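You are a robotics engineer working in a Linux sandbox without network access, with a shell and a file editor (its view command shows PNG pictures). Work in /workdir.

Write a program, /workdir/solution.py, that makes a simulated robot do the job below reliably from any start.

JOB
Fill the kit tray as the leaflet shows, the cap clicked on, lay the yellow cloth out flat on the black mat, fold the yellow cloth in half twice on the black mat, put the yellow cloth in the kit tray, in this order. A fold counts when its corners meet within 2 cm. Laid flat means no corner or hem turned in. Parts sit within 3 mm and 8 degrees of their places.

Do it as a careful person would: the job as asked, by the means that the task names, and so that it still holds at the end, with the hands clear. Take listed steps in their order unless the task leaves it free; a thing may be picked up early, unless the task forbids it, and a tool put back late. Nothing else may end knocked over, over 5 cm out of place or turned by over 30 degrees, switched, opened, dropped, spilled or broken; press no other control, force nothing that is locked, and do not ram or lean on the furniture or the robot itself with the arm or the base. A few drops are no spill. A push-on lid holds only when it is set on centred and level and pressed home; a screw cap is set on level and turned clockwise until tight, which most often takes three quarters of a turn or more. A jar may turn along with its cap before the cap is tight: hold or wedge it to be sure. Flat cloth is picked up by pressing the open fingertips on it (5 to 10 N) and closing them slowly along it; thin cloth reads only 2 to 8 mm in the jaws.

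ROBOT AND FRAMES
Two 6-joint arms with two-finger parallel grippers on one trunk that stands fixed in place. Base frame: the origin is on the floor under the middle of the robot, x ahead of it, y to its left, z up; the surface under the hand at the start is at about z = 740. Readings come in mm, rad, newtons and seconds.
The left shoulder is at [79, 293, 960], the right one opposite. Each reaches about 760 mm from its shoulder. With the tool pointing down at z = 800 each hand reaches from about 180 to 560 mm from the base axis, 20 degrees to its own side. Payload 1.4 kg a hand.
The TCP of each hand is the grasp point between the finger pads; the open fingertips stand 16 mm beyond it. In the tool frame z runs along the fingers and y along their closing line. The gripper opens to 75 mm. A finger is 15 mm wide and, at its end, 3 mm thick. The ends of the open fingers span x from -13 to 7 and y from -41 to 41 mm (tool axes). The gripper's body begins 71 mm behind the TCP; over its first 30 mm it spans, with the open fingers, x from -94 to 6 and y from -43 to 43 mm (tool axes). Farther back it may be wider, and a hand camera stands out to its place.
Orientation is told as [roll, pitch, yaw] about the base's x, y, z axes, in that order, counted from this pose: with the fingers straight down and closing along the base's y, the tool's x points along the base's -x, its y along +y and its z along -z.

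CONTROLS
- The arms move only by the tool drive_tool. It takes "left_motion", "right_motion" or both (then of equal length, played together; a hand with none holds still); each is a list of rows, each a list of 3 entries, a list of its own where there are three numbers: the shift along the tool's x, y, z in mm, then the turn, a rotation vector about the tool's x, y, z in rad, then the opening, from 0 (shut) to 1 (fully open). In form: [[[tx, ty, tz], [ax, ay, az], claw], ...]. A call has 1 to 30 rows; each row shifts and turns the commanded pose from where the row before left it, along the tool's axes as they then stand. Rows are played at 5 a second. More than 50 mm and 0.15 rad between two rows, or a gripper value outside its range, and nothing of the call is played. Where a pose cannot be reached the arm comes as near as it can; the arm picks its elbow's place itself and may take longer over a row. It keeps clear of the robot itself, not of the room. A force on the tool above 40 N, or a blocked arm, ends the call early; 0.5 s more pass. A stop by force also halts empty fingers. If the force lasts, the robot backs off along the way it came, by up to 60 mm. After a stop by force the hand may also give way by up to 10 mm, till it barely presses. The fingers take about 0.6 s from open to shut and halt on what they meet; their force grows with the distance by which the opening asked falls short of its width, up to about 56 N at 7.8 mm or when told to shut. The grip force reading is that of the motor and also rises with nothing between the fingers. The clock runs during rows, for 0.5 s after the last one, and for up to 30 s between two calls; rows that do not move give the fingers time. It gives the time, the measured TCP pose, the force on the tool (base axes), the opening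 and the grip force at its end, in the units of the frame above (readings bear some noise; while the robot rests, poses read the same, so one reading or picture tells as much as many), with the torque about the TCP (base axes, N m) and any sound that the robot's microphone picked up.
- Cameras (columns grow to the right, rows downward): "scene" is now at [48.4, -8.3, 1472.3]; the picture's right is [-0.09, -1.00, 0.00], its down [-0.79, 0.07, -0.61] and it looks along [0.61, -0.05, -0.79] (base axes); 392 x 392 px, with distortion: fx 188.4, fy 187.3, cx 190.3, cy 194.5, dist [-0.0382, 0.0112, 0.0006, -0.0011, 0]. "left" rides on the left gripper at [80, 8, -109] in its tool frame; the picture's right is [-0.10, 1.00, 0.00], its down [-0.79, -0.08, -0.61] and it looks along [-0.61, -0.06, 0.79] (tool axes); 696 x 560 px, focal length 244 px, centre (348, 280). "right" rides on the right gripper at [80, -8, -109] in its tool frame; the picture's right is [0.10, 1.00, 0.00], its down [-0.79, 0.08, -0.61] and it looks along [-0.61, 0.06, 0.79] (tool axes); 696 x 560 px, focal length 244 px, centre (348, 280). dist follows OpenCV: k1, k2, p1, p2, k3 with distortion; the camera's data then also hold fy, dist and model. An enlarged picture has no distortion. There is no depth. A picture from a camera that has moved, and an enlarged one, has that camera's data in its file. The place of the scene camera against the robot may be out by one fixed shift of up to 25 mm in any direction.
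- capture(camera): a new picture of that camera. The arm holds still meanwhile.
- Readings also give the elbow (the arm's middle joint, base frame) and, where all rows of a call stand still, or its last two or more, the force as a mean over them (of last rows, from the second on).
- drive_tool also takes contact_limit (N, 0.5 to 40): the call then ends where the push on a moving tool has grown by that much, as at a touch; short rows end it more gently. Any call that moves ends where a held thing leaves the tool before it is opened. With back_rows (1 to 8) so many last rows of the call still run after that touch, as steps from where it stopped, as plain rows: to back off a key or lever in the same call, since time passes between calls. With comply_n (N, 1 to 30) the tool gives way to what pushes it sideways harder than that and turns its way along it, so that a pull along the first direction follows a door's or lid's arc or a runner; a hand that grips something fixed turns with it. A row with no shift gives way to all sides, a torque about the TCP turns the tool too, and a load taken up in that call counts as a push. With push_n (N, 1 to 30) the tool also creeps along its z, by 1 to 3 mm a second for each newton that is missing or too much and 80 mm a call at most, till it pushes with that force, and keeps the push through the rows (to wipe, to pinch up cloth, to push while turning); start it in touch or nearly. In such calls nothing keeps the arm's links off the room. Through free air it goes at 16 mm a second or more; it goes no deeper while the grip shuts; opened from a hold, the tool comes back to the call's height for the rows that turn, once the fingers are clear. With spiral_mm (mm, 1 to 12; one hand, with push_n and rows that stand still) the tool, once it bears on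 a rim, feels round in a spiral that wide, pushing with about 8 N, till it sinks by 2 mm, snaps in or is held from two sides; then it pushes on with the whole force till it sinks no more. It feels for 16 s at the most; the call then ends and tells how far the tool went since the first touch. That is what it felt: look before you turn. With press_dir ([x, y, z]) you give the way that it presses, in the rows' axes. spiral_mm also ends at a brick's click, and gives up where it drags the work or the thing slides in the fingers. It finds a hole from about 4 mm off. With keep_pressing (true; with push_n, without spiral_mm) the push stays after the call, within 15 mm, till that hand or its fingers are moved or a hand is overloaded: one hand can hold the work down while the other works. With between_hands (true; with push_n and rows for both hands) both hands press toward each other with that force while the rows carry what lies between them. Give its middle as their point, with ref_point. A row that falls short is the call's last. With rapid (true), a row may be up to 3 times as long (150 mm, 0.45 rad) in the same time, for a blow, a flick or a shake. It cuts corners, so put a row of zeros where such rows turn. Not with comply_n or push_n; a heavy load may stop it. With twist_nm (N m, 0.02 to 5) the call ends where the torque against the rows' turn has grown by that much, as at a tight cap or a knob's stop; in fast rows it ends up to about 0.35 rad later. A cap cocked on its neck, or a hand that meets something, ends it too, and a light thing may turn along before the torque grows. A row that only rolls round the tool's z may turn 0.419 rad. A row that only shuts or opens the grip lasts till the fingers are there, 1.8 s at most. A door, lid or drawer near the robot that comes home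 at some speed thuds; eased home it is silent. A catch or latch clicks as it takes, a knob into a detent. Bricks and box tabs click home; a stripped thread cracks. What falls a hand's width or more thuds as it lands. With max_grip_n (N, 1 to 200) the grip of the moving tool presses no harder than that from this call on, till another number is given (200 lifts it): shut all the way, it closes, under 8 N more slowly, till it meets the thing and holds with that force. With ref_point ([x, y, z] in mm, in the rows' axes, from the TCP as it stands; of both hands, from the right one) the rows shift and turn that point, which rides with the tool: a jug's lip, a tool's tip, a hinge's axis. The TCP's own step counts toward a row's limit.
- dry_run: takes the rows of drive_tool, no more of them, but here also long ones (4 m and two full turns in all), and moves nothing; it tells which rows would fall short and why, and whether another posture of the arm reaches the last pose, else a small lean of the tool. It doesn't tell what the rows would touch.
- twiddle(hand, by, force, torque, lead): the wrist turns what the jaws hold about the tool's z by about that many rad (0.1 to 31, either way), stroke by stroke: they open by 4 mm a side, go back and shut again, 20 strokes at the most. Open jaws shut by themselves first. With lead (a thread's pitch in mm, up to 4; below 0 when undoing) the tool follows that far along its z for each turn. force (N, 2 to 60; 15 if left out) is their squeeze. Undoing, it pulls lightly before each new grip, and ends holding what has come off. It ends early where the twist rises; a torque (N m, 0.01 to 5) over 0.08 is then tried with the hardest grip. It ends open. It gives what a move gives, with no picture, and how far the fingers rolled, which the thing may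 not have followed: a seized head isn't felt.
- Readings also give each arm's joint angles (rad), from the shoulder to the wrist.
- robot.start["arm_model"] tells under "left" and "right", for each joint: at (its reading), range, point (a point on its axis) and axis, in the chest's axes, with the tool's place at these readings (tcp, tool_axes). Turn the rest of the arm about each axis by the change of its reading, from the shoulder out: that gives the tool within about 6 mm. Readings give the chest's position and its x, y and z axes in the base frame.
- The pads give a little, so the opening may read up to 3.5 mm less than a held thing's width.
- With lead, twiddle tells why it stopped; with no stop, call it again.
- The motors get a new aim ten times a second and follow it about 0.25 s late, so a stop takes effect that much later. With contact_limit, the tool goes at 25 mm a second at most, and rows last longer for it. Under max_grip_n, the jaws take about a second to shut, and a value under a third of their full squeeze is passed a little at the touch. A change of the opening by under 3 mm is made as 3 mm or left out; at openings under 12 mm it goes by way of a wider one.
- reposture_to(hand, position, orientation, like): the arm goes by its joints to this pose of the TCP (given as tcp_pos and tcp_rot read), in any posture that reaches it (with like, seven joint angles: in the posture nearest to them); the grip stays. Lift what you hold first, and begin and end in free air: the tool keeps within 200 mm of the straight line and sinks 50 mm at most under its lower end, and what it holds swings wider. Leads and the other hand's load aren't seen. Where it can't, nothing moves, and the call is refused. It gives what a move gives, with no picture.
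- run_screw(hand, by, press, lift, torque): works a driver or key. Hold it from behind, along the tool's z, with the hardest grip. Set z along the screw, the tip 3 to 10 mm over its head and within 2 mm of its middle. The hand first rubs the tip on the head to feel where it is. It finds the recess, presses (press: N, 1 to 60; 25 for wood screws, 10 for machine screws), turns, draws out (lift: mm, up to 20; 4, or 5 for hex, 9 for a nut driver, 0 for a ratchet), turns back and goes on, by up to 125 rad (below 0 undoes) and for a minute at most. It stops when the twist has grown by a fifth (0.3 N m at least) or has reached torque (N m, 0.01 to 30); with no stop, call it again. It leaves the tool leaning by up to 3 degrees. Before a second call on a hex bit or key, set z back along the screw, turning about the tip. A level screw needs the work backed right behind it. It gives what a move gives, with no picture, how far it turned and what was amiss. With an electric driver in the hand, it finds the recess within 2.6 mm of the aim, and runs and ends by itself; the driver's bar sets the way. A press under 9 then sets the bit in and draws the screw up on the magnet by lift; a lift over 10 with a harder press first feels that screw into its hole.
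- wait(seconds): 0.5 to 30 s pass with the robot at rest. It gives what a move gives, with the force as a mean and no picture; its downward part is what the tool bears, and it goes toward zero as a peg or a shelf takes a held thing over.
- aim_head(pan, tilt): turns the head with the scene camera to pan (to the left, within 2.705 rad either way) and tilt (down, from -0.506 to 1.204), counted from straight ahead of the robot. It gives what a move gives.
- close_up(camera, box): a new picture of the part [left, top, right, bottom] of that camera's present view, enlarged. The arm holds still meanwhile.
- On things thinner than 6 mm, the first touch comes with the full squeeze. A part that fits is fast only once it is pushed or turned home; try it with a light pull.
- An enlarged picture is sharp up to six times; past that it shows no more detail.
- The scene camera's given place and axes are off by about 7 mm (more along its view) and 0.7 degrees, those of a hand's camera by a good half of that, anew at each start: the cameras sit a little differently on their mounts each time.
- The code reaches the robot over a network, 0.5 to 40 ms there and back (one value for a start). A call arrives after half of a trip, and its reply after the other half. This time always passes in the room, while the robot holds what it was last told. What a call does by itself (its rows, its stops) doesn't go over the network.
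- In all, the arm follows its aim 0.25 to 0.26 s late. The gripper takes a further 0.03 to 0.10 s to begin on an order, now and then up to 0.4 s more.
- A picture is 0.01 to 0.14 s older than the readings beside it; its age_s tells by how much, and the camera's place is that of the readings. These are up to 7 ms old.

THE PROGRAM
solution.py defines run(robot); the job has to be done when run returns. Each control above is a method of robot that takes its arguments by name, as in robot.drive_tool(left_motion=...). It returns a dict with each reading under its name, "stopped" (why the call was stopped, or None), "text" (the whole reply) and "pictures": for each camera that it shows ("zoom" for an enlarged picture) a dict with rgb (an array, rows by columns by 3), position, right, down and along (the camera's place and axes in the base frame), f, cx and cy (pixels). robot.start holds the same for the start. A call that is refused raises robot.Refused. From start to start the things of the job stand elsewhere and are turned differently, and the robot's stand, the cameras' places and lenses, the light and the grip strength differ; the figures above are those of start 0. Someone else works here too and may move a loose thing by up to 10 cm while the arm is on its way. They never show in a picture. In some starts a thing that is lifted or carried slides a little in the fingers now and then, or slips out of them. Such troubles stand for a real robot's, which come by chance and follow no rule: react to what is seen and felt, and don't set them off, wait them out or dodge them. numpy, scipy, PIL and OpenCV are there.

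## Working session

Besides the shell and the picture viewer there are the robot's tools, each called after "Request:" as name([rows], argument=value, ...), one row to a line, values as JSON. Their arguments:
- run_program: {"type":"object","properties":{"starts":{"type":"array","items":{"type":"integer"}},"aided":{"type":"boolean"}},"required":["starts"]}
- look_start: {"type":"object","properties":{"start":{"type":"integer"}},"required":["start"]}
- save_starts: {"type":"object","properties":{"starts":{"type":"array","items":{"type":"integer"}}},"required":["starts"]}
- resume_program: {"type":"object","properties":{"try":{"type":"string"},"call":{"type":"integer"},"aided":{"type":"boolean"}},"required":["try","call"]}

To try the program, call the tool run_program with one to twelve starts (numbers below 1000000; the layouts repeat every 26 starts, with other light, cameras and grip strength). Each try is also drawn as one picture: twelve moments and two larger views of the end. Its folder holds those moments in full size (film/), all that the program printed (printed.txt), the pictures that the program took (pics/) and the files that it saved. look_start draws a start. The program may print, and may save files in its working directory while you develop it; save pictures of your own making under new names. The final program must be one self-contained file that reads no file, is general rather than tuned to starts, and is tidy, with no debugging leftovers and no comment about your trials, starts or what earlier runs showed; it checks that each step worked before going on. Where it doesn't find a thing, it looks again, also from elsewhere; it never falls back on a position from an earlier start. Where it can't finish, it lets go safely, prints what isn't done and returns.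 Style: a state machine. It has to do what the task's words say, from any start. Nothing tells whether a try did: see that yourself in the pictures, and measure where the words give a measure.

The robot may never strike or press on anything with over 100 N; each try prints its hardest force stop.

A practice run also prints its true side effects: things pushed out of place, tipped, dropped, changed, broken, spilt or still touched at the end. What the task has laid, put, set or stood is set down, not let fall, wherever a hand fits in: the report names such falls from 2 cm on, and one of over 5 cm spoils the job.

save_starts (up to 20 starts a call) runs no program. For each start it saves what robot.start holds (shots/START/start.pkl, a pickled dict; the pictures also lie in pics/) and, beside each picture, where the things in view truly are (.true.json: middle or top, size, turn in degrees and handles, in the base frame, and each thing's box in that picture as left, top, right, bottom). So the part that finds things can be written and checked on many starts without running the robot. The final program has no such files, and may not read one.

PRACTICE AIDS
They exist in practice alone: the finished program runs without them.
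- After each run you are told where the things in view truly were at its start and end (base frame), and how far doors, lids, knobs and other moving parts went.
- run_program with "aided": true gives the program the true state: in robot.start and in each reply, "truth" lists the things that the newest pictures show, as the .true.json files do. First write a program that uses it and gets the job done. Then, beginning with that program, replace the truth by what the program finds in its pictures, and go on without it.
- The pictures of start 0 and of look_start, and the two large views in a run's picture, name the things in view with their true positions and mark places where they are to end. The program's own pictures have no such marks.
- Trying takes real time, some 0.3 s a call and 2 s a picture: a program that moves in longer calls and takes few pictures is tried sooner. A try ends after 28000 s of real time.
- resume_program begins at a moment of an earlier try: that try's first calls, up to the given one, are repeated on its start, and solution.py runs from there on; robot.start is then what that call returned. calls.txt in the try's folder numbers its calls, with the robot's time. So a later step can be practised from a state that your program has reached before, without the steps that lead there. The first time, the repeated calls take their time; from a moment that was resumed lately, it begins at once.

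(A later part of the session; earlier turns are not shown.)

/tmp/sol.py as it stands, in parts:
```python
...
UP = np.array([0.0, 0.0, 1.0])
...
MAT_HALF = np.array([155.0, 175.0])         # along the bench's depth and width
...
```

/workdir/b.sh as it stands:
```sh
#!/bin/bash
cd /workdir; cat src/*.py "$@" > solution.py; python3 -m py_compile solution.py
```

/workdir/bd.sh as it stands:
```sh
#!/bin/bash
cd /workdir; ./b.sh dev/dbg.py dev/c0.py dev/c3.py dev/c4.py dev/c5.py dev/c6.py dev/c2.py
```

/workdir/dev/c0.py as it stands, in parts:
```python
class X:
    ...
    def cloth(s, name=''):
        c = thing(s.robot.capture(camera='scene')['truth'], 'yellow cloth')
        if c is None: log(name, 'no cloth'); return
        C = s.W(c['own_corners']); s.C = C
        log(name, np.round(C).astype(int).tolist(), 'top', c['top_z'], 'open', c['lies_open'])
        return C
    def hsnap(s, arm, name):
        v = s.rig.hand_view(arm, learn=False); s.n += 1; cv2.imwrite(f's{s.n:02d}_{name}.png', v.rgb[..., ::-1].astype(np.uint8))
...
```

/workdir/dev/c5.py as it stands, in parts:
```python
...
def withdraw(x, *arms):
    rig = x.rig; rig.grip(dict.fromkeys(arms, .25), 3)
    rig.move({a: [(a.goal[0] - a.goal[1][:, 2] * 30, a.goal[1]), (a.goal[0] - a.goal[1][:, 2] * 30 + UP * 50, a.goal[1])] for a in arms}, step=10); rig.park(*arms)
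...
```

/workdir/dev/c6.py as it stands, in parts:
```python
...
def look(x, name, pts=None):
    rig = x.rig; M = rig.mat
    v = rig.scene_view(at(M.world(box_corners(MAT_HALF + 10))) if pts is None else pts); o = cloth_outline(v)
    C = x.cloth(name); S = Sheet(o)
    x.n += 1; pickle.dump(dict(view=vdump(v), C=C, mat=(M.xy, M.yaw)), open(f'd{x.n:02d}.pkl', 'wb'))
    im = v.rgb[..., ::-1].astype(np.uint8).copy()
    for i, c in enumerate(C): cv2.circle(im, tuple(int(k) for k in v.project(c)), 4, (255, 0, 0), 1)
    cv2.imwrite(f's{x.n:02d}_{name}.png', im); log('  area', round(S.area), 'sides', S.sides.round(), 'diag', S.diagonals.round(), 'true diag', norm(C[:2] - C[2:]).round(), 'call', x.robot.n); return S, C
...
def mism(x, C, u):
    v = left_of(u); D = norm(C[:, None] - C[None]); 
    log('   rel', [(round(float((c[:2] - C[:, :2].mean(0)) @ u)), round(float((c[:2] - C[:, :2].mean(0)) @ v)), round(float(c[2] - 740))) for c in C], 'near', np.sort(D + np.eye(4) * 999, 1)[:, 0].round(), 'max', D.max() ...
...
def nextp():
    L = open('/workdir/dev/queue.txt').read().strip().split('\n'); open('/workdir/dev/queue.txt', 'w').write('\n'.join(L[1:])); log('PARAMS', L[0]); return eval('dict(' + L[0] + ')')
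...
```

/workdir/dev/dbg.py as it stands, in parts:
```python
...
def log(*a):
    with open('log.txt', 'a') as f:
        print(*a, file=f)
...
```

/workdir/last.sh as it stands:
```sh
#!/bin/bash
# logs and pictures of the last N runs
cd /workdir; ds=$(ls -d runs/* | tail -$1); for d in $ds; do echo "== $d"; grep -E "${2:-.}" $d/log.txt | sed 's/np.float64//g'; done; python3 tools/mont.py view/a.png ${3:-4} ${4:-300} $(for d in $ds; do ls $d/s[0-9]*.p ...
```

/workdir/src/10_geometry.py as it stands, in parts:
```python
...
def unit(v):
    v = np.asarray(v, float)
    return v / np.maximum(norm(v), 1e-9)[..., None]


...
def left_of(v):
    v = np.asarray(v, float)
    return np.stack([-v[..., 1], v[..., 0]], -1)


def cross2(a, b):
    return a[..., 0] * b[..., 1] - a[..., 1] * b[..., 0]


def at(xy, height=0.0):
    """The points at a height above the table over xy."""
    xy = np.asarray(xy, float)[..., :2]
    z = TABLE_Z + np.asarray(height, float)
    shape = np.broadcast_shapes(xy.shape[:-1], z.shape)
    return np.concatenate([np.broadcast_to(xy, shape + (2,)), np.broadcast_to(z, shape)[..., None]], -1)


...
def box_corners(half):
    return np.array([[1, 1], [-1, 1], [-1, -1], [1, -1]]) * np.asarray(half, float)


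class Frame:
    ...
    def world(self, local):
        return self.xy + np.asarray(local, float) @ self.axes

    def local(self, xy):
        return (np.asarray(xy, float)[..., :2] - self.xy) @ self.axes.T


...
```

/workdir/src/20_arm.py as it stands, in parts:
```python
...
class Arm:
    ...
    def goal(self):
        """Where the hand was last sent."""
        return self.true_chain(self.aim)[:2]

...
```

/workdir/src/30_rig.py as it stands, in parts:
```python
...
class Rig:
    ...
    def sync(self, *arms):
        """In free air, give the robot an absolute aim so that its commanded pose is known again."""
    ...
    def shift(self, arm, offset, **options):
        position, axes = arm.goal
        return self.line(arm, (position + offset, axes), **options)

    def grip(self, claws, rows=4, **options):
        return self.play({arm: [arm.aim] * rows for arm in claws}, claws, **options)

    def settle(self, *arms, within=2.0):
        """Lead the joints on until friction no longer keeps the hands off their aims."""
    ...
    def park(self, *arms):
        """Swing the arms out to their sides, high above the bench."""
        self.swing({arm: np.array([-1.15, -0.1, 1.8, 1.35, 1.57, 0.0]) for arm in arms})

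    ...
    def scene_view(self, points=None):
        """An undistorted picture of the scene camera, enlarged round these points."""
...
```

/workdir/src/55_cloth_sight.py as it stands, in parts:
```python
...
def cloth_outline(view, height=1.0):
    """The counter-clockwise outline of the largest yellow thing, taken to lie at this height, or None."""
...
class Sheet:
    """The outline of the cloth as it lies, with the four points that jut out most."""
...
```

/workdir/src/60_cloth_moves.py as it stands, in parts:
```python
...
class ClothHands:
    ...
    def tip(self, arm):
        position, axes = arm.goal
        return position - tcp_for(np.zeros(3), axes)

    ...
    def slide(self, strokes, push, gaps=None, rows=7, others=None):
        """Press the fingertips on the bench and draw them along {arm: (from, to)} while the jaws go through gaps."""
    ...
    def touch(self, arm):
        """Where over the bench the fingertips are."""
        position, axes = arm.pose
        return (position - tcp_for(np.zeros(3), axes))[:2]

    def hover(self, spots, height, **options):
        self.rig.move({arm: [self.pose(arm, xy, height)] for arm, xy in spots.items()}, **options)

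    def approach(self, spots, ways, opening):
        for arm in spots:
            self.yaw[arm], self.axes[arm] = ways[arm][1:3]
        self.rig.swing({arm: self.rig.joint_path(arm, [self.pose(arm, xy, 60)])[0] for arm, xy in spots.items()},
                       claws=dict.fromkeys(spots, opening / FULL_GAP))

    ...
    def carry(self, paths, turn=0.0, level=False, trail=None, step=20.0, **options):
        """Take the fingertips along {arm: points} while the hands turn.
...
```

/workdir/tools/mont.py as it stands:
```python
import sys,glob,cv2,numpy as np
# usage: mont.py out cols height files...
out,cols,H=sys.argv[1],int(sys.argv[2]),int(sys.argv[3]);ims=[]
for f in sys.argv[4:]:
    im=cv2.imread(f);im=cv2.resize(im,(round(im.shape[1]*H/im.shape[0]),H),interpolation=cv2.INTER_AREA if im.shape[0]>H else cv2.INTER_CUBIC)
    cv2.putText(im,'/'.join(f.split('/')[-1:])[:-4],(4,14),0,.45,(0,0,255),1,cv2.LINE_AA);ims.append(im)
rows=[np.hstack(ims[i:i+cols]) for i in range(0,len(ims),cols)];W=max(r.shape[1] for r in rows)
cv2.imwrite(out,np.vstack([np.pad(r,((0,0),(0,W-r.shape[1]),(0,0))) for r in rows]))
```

```bash
cd /workdir; ./last.sh 4 'PARAMS|rel|pinch|CRASH'
```

```text
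== runs/055_start14
PARAMS back=-25, push=16, opening=75
pinch 3.7
   rel [(16, 6, 28), (4, -11, 13), (-2, 7, 29), (-19, -1, 37)] near [18. 25. 18. 20.] max 37.0
   rel [(6, 13, 4), (-13, -19, 1), (-1, 8, 4), (7, -1, 19)] near [ 9. 30.  9. 19.] max 37.0
== runs/056_start14
PARAMS back=-25, push=16, opening=55
pinch 2.6
   rel [(6, 10, 23), (2, -24, 6), (8, 15, 35), (-16, -2, 32)] near [13. 38. 13. 27.] max 49.0
   rel [(4, 14, 1), (-11, -33, 1), (8, 22, 2), (-1, -3, 17)] near [ 9. 35.  9. 24.] max 58.0
== runs/057_start14
PARAMS back=-45, push=12, opening=65
pinch 10.2
   rel [(-49, 10, 32), (146, -4, 1), (-38, 0, 2), (-58, -6, 20)] near [ 22. 184.  28.  22.] max 205.0
   rel [(-9, 8, 4), (105, -23, 1), (-72, 1, 1), (-24, 14, 7)] near [ 16. 119.  50.  16.] max 179.0
== runs/058_start14
PARAMS back=10, push=16, opening=65
pinch 3.1
   rel [(11, 17, 22), (11, -8, 7), (-4, 0, 1), (-18, -9, 18)] near [29. 18. 18. 24.] max 39.0
   rel [(11, 23, 4), (0, -15, 5), (-10, 4, 3), (-1, -11, 25)] near [28. 20. 22. 20.] max 41.0
```

View /workdir/view/a.png

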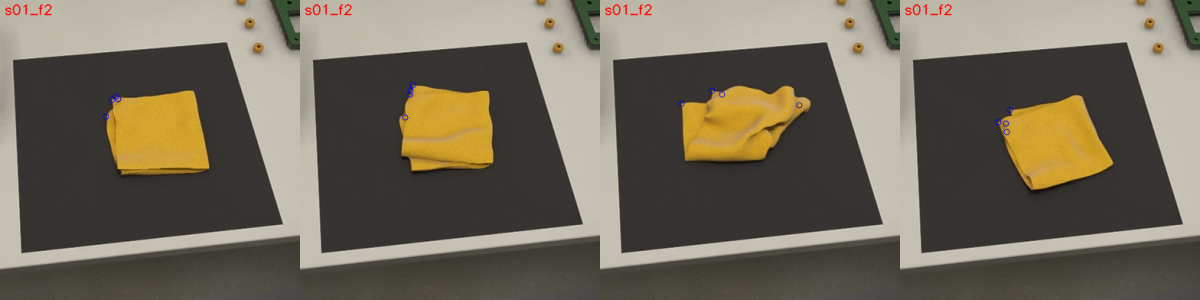

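```bash
cd /workdir; cat >> dev/c6.py <<'P'
def hem_pinch(x, a, hem, n, g, push=6, out=10):
    rig = x.rig; H = x.H; op = g + out; p0 = hem + n * (g - op / 2); p1 = hem + n * g
    plan = H.plan({a: p0}, {a: n}); H.approach({a: p0}, plan[1], op); H.hover({a: p0}, 16); rig.settle(a, within=2); H.hover({a: p0}, 2, step=6)
    H.slide({a: (p0, p0)}, push, rows=2)
    if not H.slide({a: (p0, p1)}, push, (op, 0)): rig.sync(a); H.slide({a: (p1, p1)}, push, (0, 0), 4)
    log('pinched', a.gap, (H.touch(a) - p1).round(1)); H.hover({a: p1}, 8, claws={a: 0}); return p1
def foldC(x, S, a, g=30, side=12, top=90):
    rig = x.rig; H = x.H; M = rig.mat
    L = M.local(S.corners); far = np.argsort(L[:, 0])[2:]; cr, cl = sorted(S.corners[far], key=lambda p: p[1]); n = unit(cl - cr); b = left_of(n)
    p = hem_pinch(x, a, cr + b * side, n, g); C = x.cloth('pinch'); log('corner from tip', (C[:2] - H.tip(a)).round().tolist())
    q = cl + b * side + n * -2
    P = lambda s, h: at(p + (q - p) * s, h)
    H.carry({a: [P(.08, 45), P(.25, top)]}, trail=n * 0); C = x.cloth('up'); log('corner from tip', (C[:2] - H.tip(a)).round().tolist()); x.hsnap(a, 'up')
    H.carry({a: [P(.5, top), P(.8, top * .6), P(1, 16)]}, trail=n); C = x.cloth('over'); log('corner from tip', (C[:2] - H.tip(a)).round().tolist(), a.goal[1][:, 2]); x.hsnap(a, 'over')
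    withdraw(x, a); return n
P
cat > dev/c2.py <<'P'
@guard
def run(robot):
    x = X(robot, '/workdir/runs/009_start14/state.pkl'); rig = x.rig; l, r = rig.arms; H = x.H; M = rig.mat
    S = Sheet(cloth_outline(rig.scene_view(at(M.world(box_corners(MAT_HALF + 10))))))
    u = foldC(x, S, r, **nextp()); S, C = look(x, 'f2'); mism(x, C, u)
P
cat > dev/queue.txt <<'P'
g=32, side=16
g=32, side=55
P
./bd.sh
```

```text
(no output)
```

Request:
resume_program(try="runs/050_start14", call=383, aided=true)

```text
start 14: the program ran to its end; ended at 672 s after 21 calls; force stops 0; side effects: none; picture: runs/059_start14/film.png
truly, at the start (base frame, mm): screen spray middle [640.0, -219.0, 784.0], turned -47.0 degrees; dust brush middle [585.0, -173.0, 776.0], turned 101.0 degrees; swab tube middle [591.0, -88.0, 773.0], turned 122.0 degrees; spray cap middle [489.0, -113.0, 753.0], turned 57.0 degrees; yellow cloth middle [362.0, 198.0, 759.0], its own corners [[320.0, 298.0, 741.0], [368.0, 220.0, 741.0], [449.0, 172.0, 757.0], [278.0, 156.0, 741.0]], 30% lying open; black mat top [422.0, -135.0, 740.0], turned -90.0 degrees; kit tray top [545.0, 154.0, 744.0], turned -90.0 degrees; kit tray middle [545.0, 185.0, 755.0], turned -90.0 degrees; thumb nut middle [555.0, -355.0, 745.0], turned -90.0 degrees; thumb nut middle [607.0, -355.0, 745.0], turned -90.0 degrees; face plate middle [635.0, -470.0, 755.0], turned -90.0 degrees; panel rest middle [635.0, -470.0, 746.0], turned -90.0 degrees
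truly, at the end (base frame, mm): screen spray middle [370.0, -478.0, 784.0], turned -85.0 degrees; dust brush middle [298.0, -479.0, 776.0], turned 49.0 degrees; swab tube middle [359.0, -549.0, 773.0], turned 61.0 degrees; spray cap middle [300.0, -551.0, 753.0], turned -3.0 degrees; yellow cloth middle [421.0, -63.0, 747.0], its own corners [[466.0, 8.0, 771.0], [454.0, -13.0, 763.0], [480.0, -12.0, 741.0], [479.0, -10.0, 749.0]], 25% lying open; black mat top [422.0, -135.0, 740.0], turned -90.0 degrees; kit tray top [553.0, 162.0, 744.0], turned -89.0 degrees
```

Request:
resume_program(try="runs/050_start14", call=383, aided=true)

```text
start 14: the program ran to its end; ended at 671 s after 21 calls; force stops 0; side effects: none; picture: runs/060_start14/film.png
truly, at the start (base frame, mm): screen spray middle [640.0, -219.0, 784.0], turned -47.0 degrees; dust brush middle [585.0, -173.0, 776.0], turned 101.0 degrees; swab tube middle [591.0, -88.0, 773.0], turned 122.0 degrees; spray cap middle [489.0, -113.0, 753.0], turned 57.0 degrees; yellow cloth middle [362.0, 198.0, 759.0], its own corners [[320.0, 298.0, 741.0], [368.0, 220.0, 741.0], [449.0, 172.0, 757.0], [278.0, 156.0, 741.0]], 30% lying open; black mat top [422.0, -135.0, 740.0], turned -90.0 degrees; kit tray top [545.0, 154.0, 744.0], turned -90.0 degrees; kit tray middle [545.0, 185.0, 755.0], turned -90.0 degrees; thumb nut middle [555.0, -355.0, 745.0], turned -90.0 degrees; thumb nut middle [607.0, -355.0, 745.0], turned -90.0 degrees; face plate middle [635.0, -470.0, 755.0], turned -90.0 degrees; panel rest middle [635.0, -470.0, 746.0], turned -90.0 degrees
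truly, at the end (base frame, mm): screen spray middle [370.0, -478.0, 784.0], turned -85.0 degrees; dust brush middle [298.0, -479.0, 776.0], turned 49.0 degrees; swab tube middle [359.0, -549.0, 773.0], turned 61.0 degrees; spray cap middle [300.0, -551.0, 753.0], turned -3.0 degrees; yellow cloth middle [414.0, -52.0, 745.0], its own corners [[474.0, 24.0, 748.0], [435.0, -17.0, 768.0], [476.0, -10.0, 741.0], [474.0, -6.0, 746.0]], 29% lying open; black mat top [422.0, -135.0, 740.0], turned -90.0 degrees; kit tray top [553.0, 162.0, 744.0], turned -89.0 degrees
```

```bash
cd /workdir; ./last.sh 2 . 3 380
```

```text
== runs/059_start14
PARAMS g=32, side=16
pinched 5.9 [-1.8 -9.7]
pinch [[467, -213, 754], [456, -214, 747], [479, 5, 741], [471, -1, 755]] top 762.0 open 0.48
corner from tip [[5.0, -4.0, 6.0], [-6.0, -5.0, -1.0]]
up [[468, -156, 835], [456, -157, 827], [479, 5, 741], [471, -1, 755]] top 842.0 open 0.4
corner from tip [[7.0, -2.0, 5.0], [-5.0, -3.0, -3.0]]
over [[464, 5, 759], [452, 10, 753], [477, 13, 741], [477, 16, 746]] top 778.0 open 0.24
corner from tip [[8.0, -6.0, 3.0], [-4.0, -1.0, -3.0]] [-0.02  0.66 -0.75]
f2 [[464, 31, 771], [452, 10, 763], [478, 11, 741], [477, 13, 749]] top 775.0 open 0.25
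  area 15347 sides [127. 111. 135. 122.] diag [178. 173.] true diag [39. 29.] call 21
   rel [(15, 3, 31), (-6, 16, 23), (-6, -10, 1), (-4, -9, 9)] near [25. 25.  8.  8.] max 39.0
== runs/060_start14
PARAMS g=32, side=55
pinched 2.4 [-2.9 -8.6]
pinch [[463, -224, 767], [451, -227, 746], [474, 9, 741], [465, 5, 755]] top 767.0 open 0.47
corner from tip [[40.0, -13.0, 19.0], [28.0, -16.0, -2.0]]
up [[469, -150, 847], [449, -170, 832], [474, 10, 741], [464, 6, 755]] top 847.0 open 0.38
corner from tip [[47.0, 5.0, 17.0], [27.0, -15.0, 2.0]]
over [[465, -7, 769], [438, -2, 759], [474, 14, 741], [470, 16, 749]] top 786.0 open 0.25
corner from tip [[48.0, -18.0, 13.0], [21.0, -13.0, 3.0]] [-0.02  0.66 -0.75]
f2 [[472, 47, 748], [433, 6, 768], [474, 13, 741], [472, 17, 746]] top 769.0 open 0.29
  area 18750 sides [140. 134. 139. 102.] diag [176. 189.] true diag [35. 46.] call 21
   rel [(26, -10, 8), (-14, 30, 28), (-8, -11, 1), (-4, -9, 6)] near [30. 46.  7.  7.] max 60.0
```

View /workdir/view/a.png

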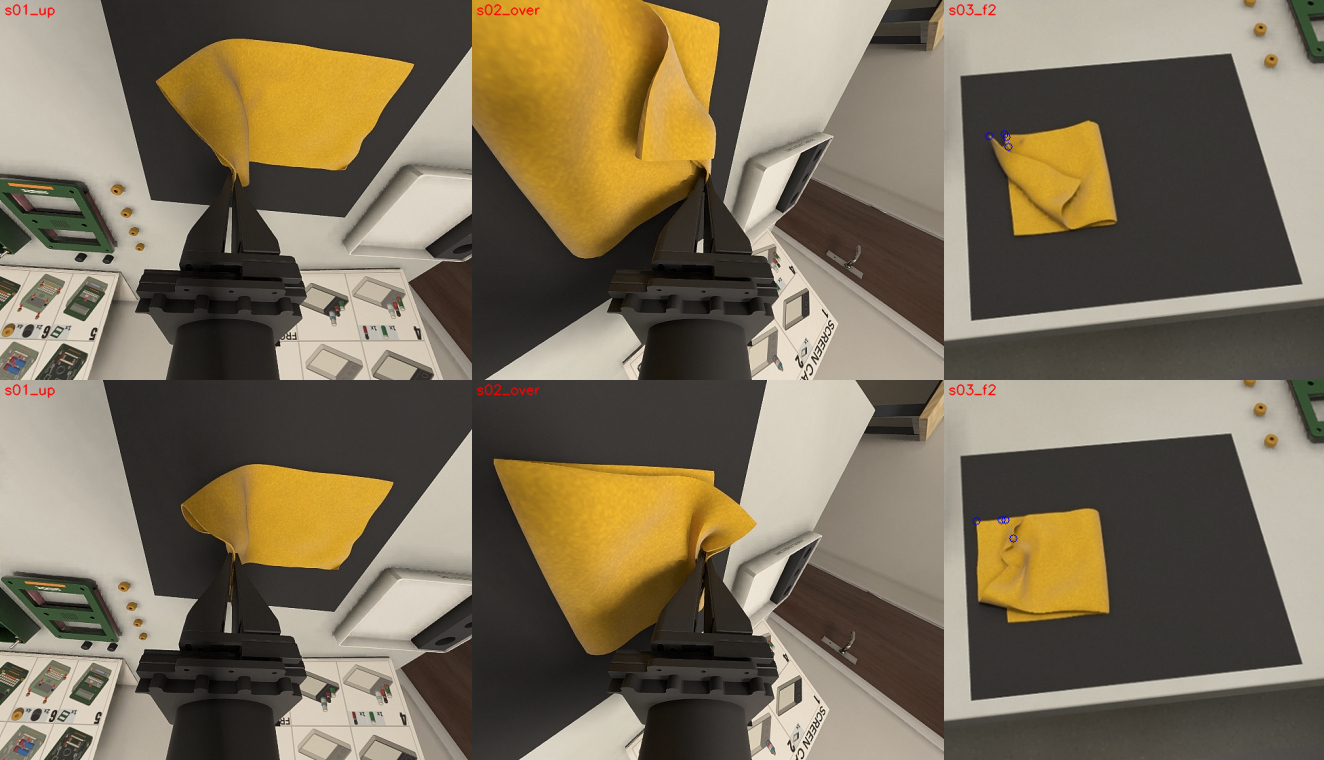

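```bash
cd /workdir; cat > dev/c2.py <<'P'
def move_pad(x, S, a, where, g=32):
    rig = x.rig; H = x.H; M = rig.mat; K = S.corners; L = M.local(K)
    fl, nl, nr, fr = [K[(L @ d).argmax()] for d in ([1, 1], [-1, 1], [-1, -1], [1, -1])]
    hem = dict(right=(nr + fr) / 2, near=(nl + nr) / 2, open=fl, shut=nr, rightfar=nr * .25 + fr * .75)[where]
    n = unit(S.centre - hem) if where != 'rightfar' else unit(fl - fr); hem = hem + n * min(0, ((S.outline - hem) @ n)[np.abs(cross2(n, S.outline - hem)) < 12].min())
    p = hem_pinch(x, a, hem, n, g); u = M.axes[1] * -1; mism(x, x.cloth('pinch'), u)
    h = 150 if where in ('open', 'shut') else 115
    P = lambda k, h: at(p - n * k, h)
    H.carry({a: [P(-50, h * .6), P(-100, h)]}, trail=n * 0); mism(x, x.cloth('hang'), u); x.hsnap(a, 'hang')
    H.carry({a: [P(-70, h * .6), P(-20, 25), P(0, 8)]}, trail=n * 0); mism(x, x.cloth('laid'), u)
    rig.grip({a: .5}, 3); rig.shift(a, UP * 60); rig.park(a); return u
@guard
def run(robot):
    x = X(robot, '/workdir/runs/009_start14/state.pkl'); rig = x.rig; l, r = rig.arms; H = x.H; M = rig.mat
    S = Sheet(cloth_outline(rig.scene_view(at(M.world(box_corners(MAT_HALF + 10)))), 6))
    u = move_pad(x, S, r, **nextp()); S, C = look(x, 'f2'); mism(x, C, u)
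P
cat > dev/queue.txt <<'P'
where='right'
where='near'
where='open', g=45
P
./bd.sh
```

```text
(no output)
```

Request:
resume_program(try="runs/050_start14", call=400, aided=true)

```text
start 14: the program ran to its end; ended at 705 s after 20 calls; force stops 0; side effects: none; picture: runs/061_start14/film.png
truly, at the start (base frame, mm): screen spray middle [640.0, -219.0, 784.0], turned -47.0 degrees; dust brush middle [585.0, -173.0, 776.0], turned 101.0 degrees; swab tube middle [591.0, -88.0, 773.0], turned 122.0 degrees; spray cap middle [489.0, -113.0, 753.0], turned 57.0 degrees; yellow cloth middle [362.0, 198.0, 759.0], its own corners [[320.0, 298.0, 741.0], [368.0, 220.0, 741.0], [449.0, 172.0, 757.0], [278.0, 156.0, 741.0]], 30% lying open; black mat top [422.0, -135.0, 740.0], turned -90.0 degrees; kit tray top [545.0, 154.0, 744.0], turned -90.0 degrees; kit tray middle [545.0, 185.0, 755.0], turned -90.0 degrees; thumb nut middle [555.0, -355.0, 745.0], turned -90.0 degrees; thumb nut middle [607.0, -355.0, 745.0], turned -90.0 degrees; face plate middle [635.0, -470.0, 755.0], turned -90.0 degrees; panel rest middle [635.0, -470.0, 746.0], turned -90.0 degrees
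truly, at the end (base frame, mm): screen spray middle [370.0, -478.0, 784.0], turned -85.0 degrees; dust brush middle [298.0, -479.0, 776.0], turned 49.0 degrees; swab tube middle [359.0, -549.0, 773.0], turned 61.0 degrees; spray cap middle [300.0, -551.0, 753.0], turned -3.0 degrees; yellow cloth middle [414.0, -152.0, 750.0], its own corners [[481.0, -130.0, 745.0], [456.0, -125.0, 741.0], [471.0, -94.0, 746.0], [466.0, -100.0, 762.0]], 24% lying open; black mat top [422.0, -135.0, 740.0], turned -90.0 degrees; kit tray top [553.0, 162.0, 744.0], turned -89.0 degrees
```

Request:
resume_program(try="runs/050_start14", call=400, aided=true)

```text
start 14: the program ran to its end; ended at 704 s after 20 calls; force stops 0; side effects: none; picture: runs/062_start14/film.png
truly, at the start (base frame, mm): screen spray middle [640.0, -219.0, 784.0], turned -47.0 degrees; dust brush middle [585.0, -173.0, 776.0], turned 101.0 degrees; swab tube middle [591.0, -88.0, 773.0], turned 122.0 degrees; spray cap middle [489.0, -113.0, 753.0], turned 57.0 degrees; yellow cloth middle [362.0, 198.0, 759.0], its own corners [[320.0, 298.0, 741.0], [368.0, 220.0, 741.0], [449.0, 172.0, 757.0], [278.0, 156.0, 741.0]], 30% lying open; black mat top [422.0, -135.0, 740.0], turned -90.0 degrees; kit tray top [545.0, 154.0, 744.0], turned -90.0 degrees; kit tray middle [545.0, 185.0, 755.0], turned -90.0 degrees; thumb nut middle [555.0, -355.0, 745.0], turned -90.0 degrees; thumb nut middle [607.0, -355.0, 745.0], turned -90.0 degrees; face plate middle [635.0, -470.0, 755.0], turned -90.0 degrees; panel rest middle [635.0, -470.0, 746.0], turned -90.0 degrees
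truly, at the end (base frame, mm): screen spray middle [370.0, -478.0, 784.0], turned -85.0 degrees; dust brush middle [298.0, -479.0, 776.0], turned 49.0 degrees; swab tube middle [359.0, -549.0, 773.0], turned 61.0 degrees; spray cap middle [300.0, -551.0, 753.0], turned -3.0 degrees; yellow cloth middle [411.0, -154.0, 748.0], its own corners [[457.0, -91.0, 741.0], [440.0, -112.0, 741.0], [454.0, -85.0, 747.0], [434.0, -118.0, 747.0]], 26% lying open; black mat top [422.0, -135.0, 740.0], turned -90.0 degrees; kit tray top [553.0, 162.0, 744.0], turned -89.0 degrees
```

Request:
resume_program(try="runs/050_start14", call=400, aided=true)

```text
start 14: the program ran to its end; ended at 703 s after 20 calls; force stops 0; side effects: none; picture: runs/063_start14/film.png
truly, at the start (base frame, mm): screen spray middle [640.0, -219.0, 784.0], turned -47.0 degrees; dust brush middle [585.0, -173.0, 776.0], turned 101.0 degrees; swab tube middle [591.0, -88.0, 773.0], turned 122.0 degrees; spray cap middle [489.0, -113.0, 753.0], turned 57.0 degrees; yellow cloth middle [362.0, 198.0, 759.0], its own corners [[320.0, 298.0, 741.0], [368.0, 220.0, 741.0], [449.0, 172.0, 757.0], [278.0, 156.0, 741.0]], 30% lying open; black mat top [422.0, -135.0, 740.0], turned -90.0 degrees; kit tray top [545.0, 154.0, 744.0], turned -90.0 degrees; kit tray middle [545.0, 185.0, 755.0], turned -90.0 degrees; thumb nut middle [555.0, -355.0, 745.0], turned -90.0 degrees; thumb nut middle [607.0, -355.0, 745.0], turned -90.0 degrees; face plate middle [635.0, -470.0, 755.0], turned -90.0 degrees; panel rest middle [635.0, -470.0, 746.0], turned -90.0 degrees
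truly, at the end (base frame, mm): screen spray middle [370.0, -478.0, 784.0], turned -85.0 degrees; dust brush middle [298.0, -479.0, 776.0], turned 49.0 degrees; swab tube middle [359.0, -549.0, 773.0], turned 61.0 degrees; spray cap middle [300.0, -551.0, 753.0], turned -3.0 degrees; yellow cloth middle [407.0, -157.0, 749.0], its own corners [[481.0, -151.0, 744.0], [455.0, -123.0, 746.0], [468.0, -114.0, 757.0], [468.0, -120.0, 764.0]], 26% lying open; black mat top [422.0, -135.0, 740.0], turned -90.0 degrees; kit tray top [553.0, 162.0, 744.0], turned -89.0 degrees
```

```bash
cd /workdir; ./last.sh 3 'PARAMS|rel|pinched|CRASH|Error' 6 230
```

```text
== runs/061_start14
PARAMS where='right'
pinched 7.5 [ -0.9 -10.4]
   rel [(1, 10, 6), (2, -10, 3), (-7, 4, 10), (4, -4, 25)] near [11. 19. 11. 21.] max 24.0
   rel [(16, 17, 6), (18, -12, 7), (-9, 0, 7), (-24, -4, 22)] near [29. 29. 22. 22.] max 48.0
   rel [(16, 12, 6), (11, -12, 1), (-17, 3, 11), (-10, -3, 27)] near [25. 25. 18. 18.] max 37.0
   rel [(18, 12, 5), (13, -12, 1), (-18, 2, 6), (-12, -2, 22)] near [26. 26. 18. 18.] max 38.0
== runs/062_start14
PARAMS where='near'
pinched 6.4 [-11.8  -1.5]
   rel [(0, 12, 6), (10, -12, 1), (-11, 4, 10), (1, -4, 25)] near [14. 26. 14. 21.] max 28.0
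   rel [(-8, 0, 4), (16, -13, 1), (-18, 6, 28), (10, 6, 54)] near [27. 27. 27. 39.] max 57.0
   rel [(-10, 10, 1), (11, -6, 1), (-17, 6, 7), (17, -12, 7)] near [10. 10. 10. 10.] max 38.0
   rel [(-10, 11, 1), (10, -6, 1), (-16, 8, 7), (16, -12, 7)] near [ 9. 10.  9. 10.] max 39.0
== runs/063_start14
PARAMS where='open', g=45
pinched 3.2 [5.8 4.2]
   rel [(-6, 10, 23), (-8, 2, 8), (4, -8, 22), (10, -4, 34)] near [17. 17. 14. 14.] max 33.0
   rel [(-22, 56, 6), (-5, -10, 156), (11, -24, 163), (17, -22, 175)] near [165.  22.  14.  14.] max 190.0
   rel [(16, 26, 7), (-14, -8, 15), (-4, -10, 24), (2, -8, 36)] near [45. 13. 13. 14.] max 46.0
   rel [(24, 13, 4), (-4, -13, 6), (-13, 0, 17), (-7, 0, 24)] near [38. 19.  9.  9.] max 41.0
```

View /workdir/view/a.png

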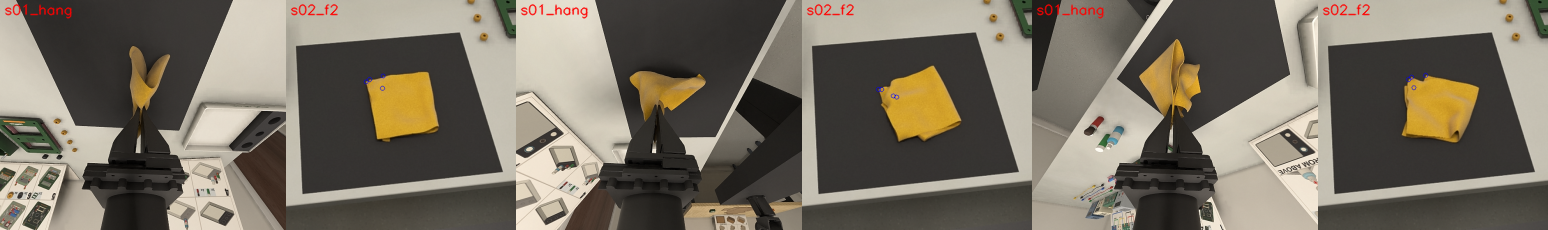

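```bash
cd /workdir; ls; wc -l src/*.py dev/*.py; cat bd.sh show.sh last.sh; ls runs | tail -5
```

```text
__pycache__
b.sh
bd.sh
dev
last.sh
off
pics
rows.sh
runs
shots
show.sh
solution.py
src
start0
tools
view
    24 src/00_head.py
   246 src/10_geometry.py
   261 src/20_arm.py
   332 src/30_rig.py
    85 src/55_cloth_sight.py
   219 src/60_cloth_moves.py
    27 dev/c0.py
    15 dev/c1.py
    16 dev/c2.py
    35 dev/c3.py
    75 dev/c4.py
   167 dev/c5.py
    77 dev/c6.py
    26 dev/cal.py
    79 dev/core0.py
    46 dev/dbg.py
    12 dev/e1.py
    16 dev/e2.py
  1758 total
#!/bin/bash
cd /workdir; ./b.sh dev/dbg.py dev/c0.py dev/c3.py dev/c4.py dev/c5.py dev/c6.py dev/c2.py
#!/bin/bash
cd /workdir; d=$(ls -d runs/* | tail -1); echo $d $(tail -1 $d/calls.txt); cat $d/log.txt | sed 's/np.float64//g'; ls $d/s[0-9]*.png >/dev/null 2>&1 && python3 tools/mont.py view/a.png ${1:-4} ${2:-340} $d/s[0-9]*.png
#!/bin/bash
# logs and pictures of the last N runs
cd /workdir; ds=$(ls -d runs/* | tail -$1); for d in $ds; do echo "== $d"; grep -E "${2:-.}" $d/log.txt | sed 's/np.float64//g'; done; python3 tools/mont.py view/a.png ${3:-4} ${4:-300} $(for d in $ds; do ls $d/s[0-9]*.png; done)
059_start14
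060_start14
061_start14
062_start14
063_start14
```

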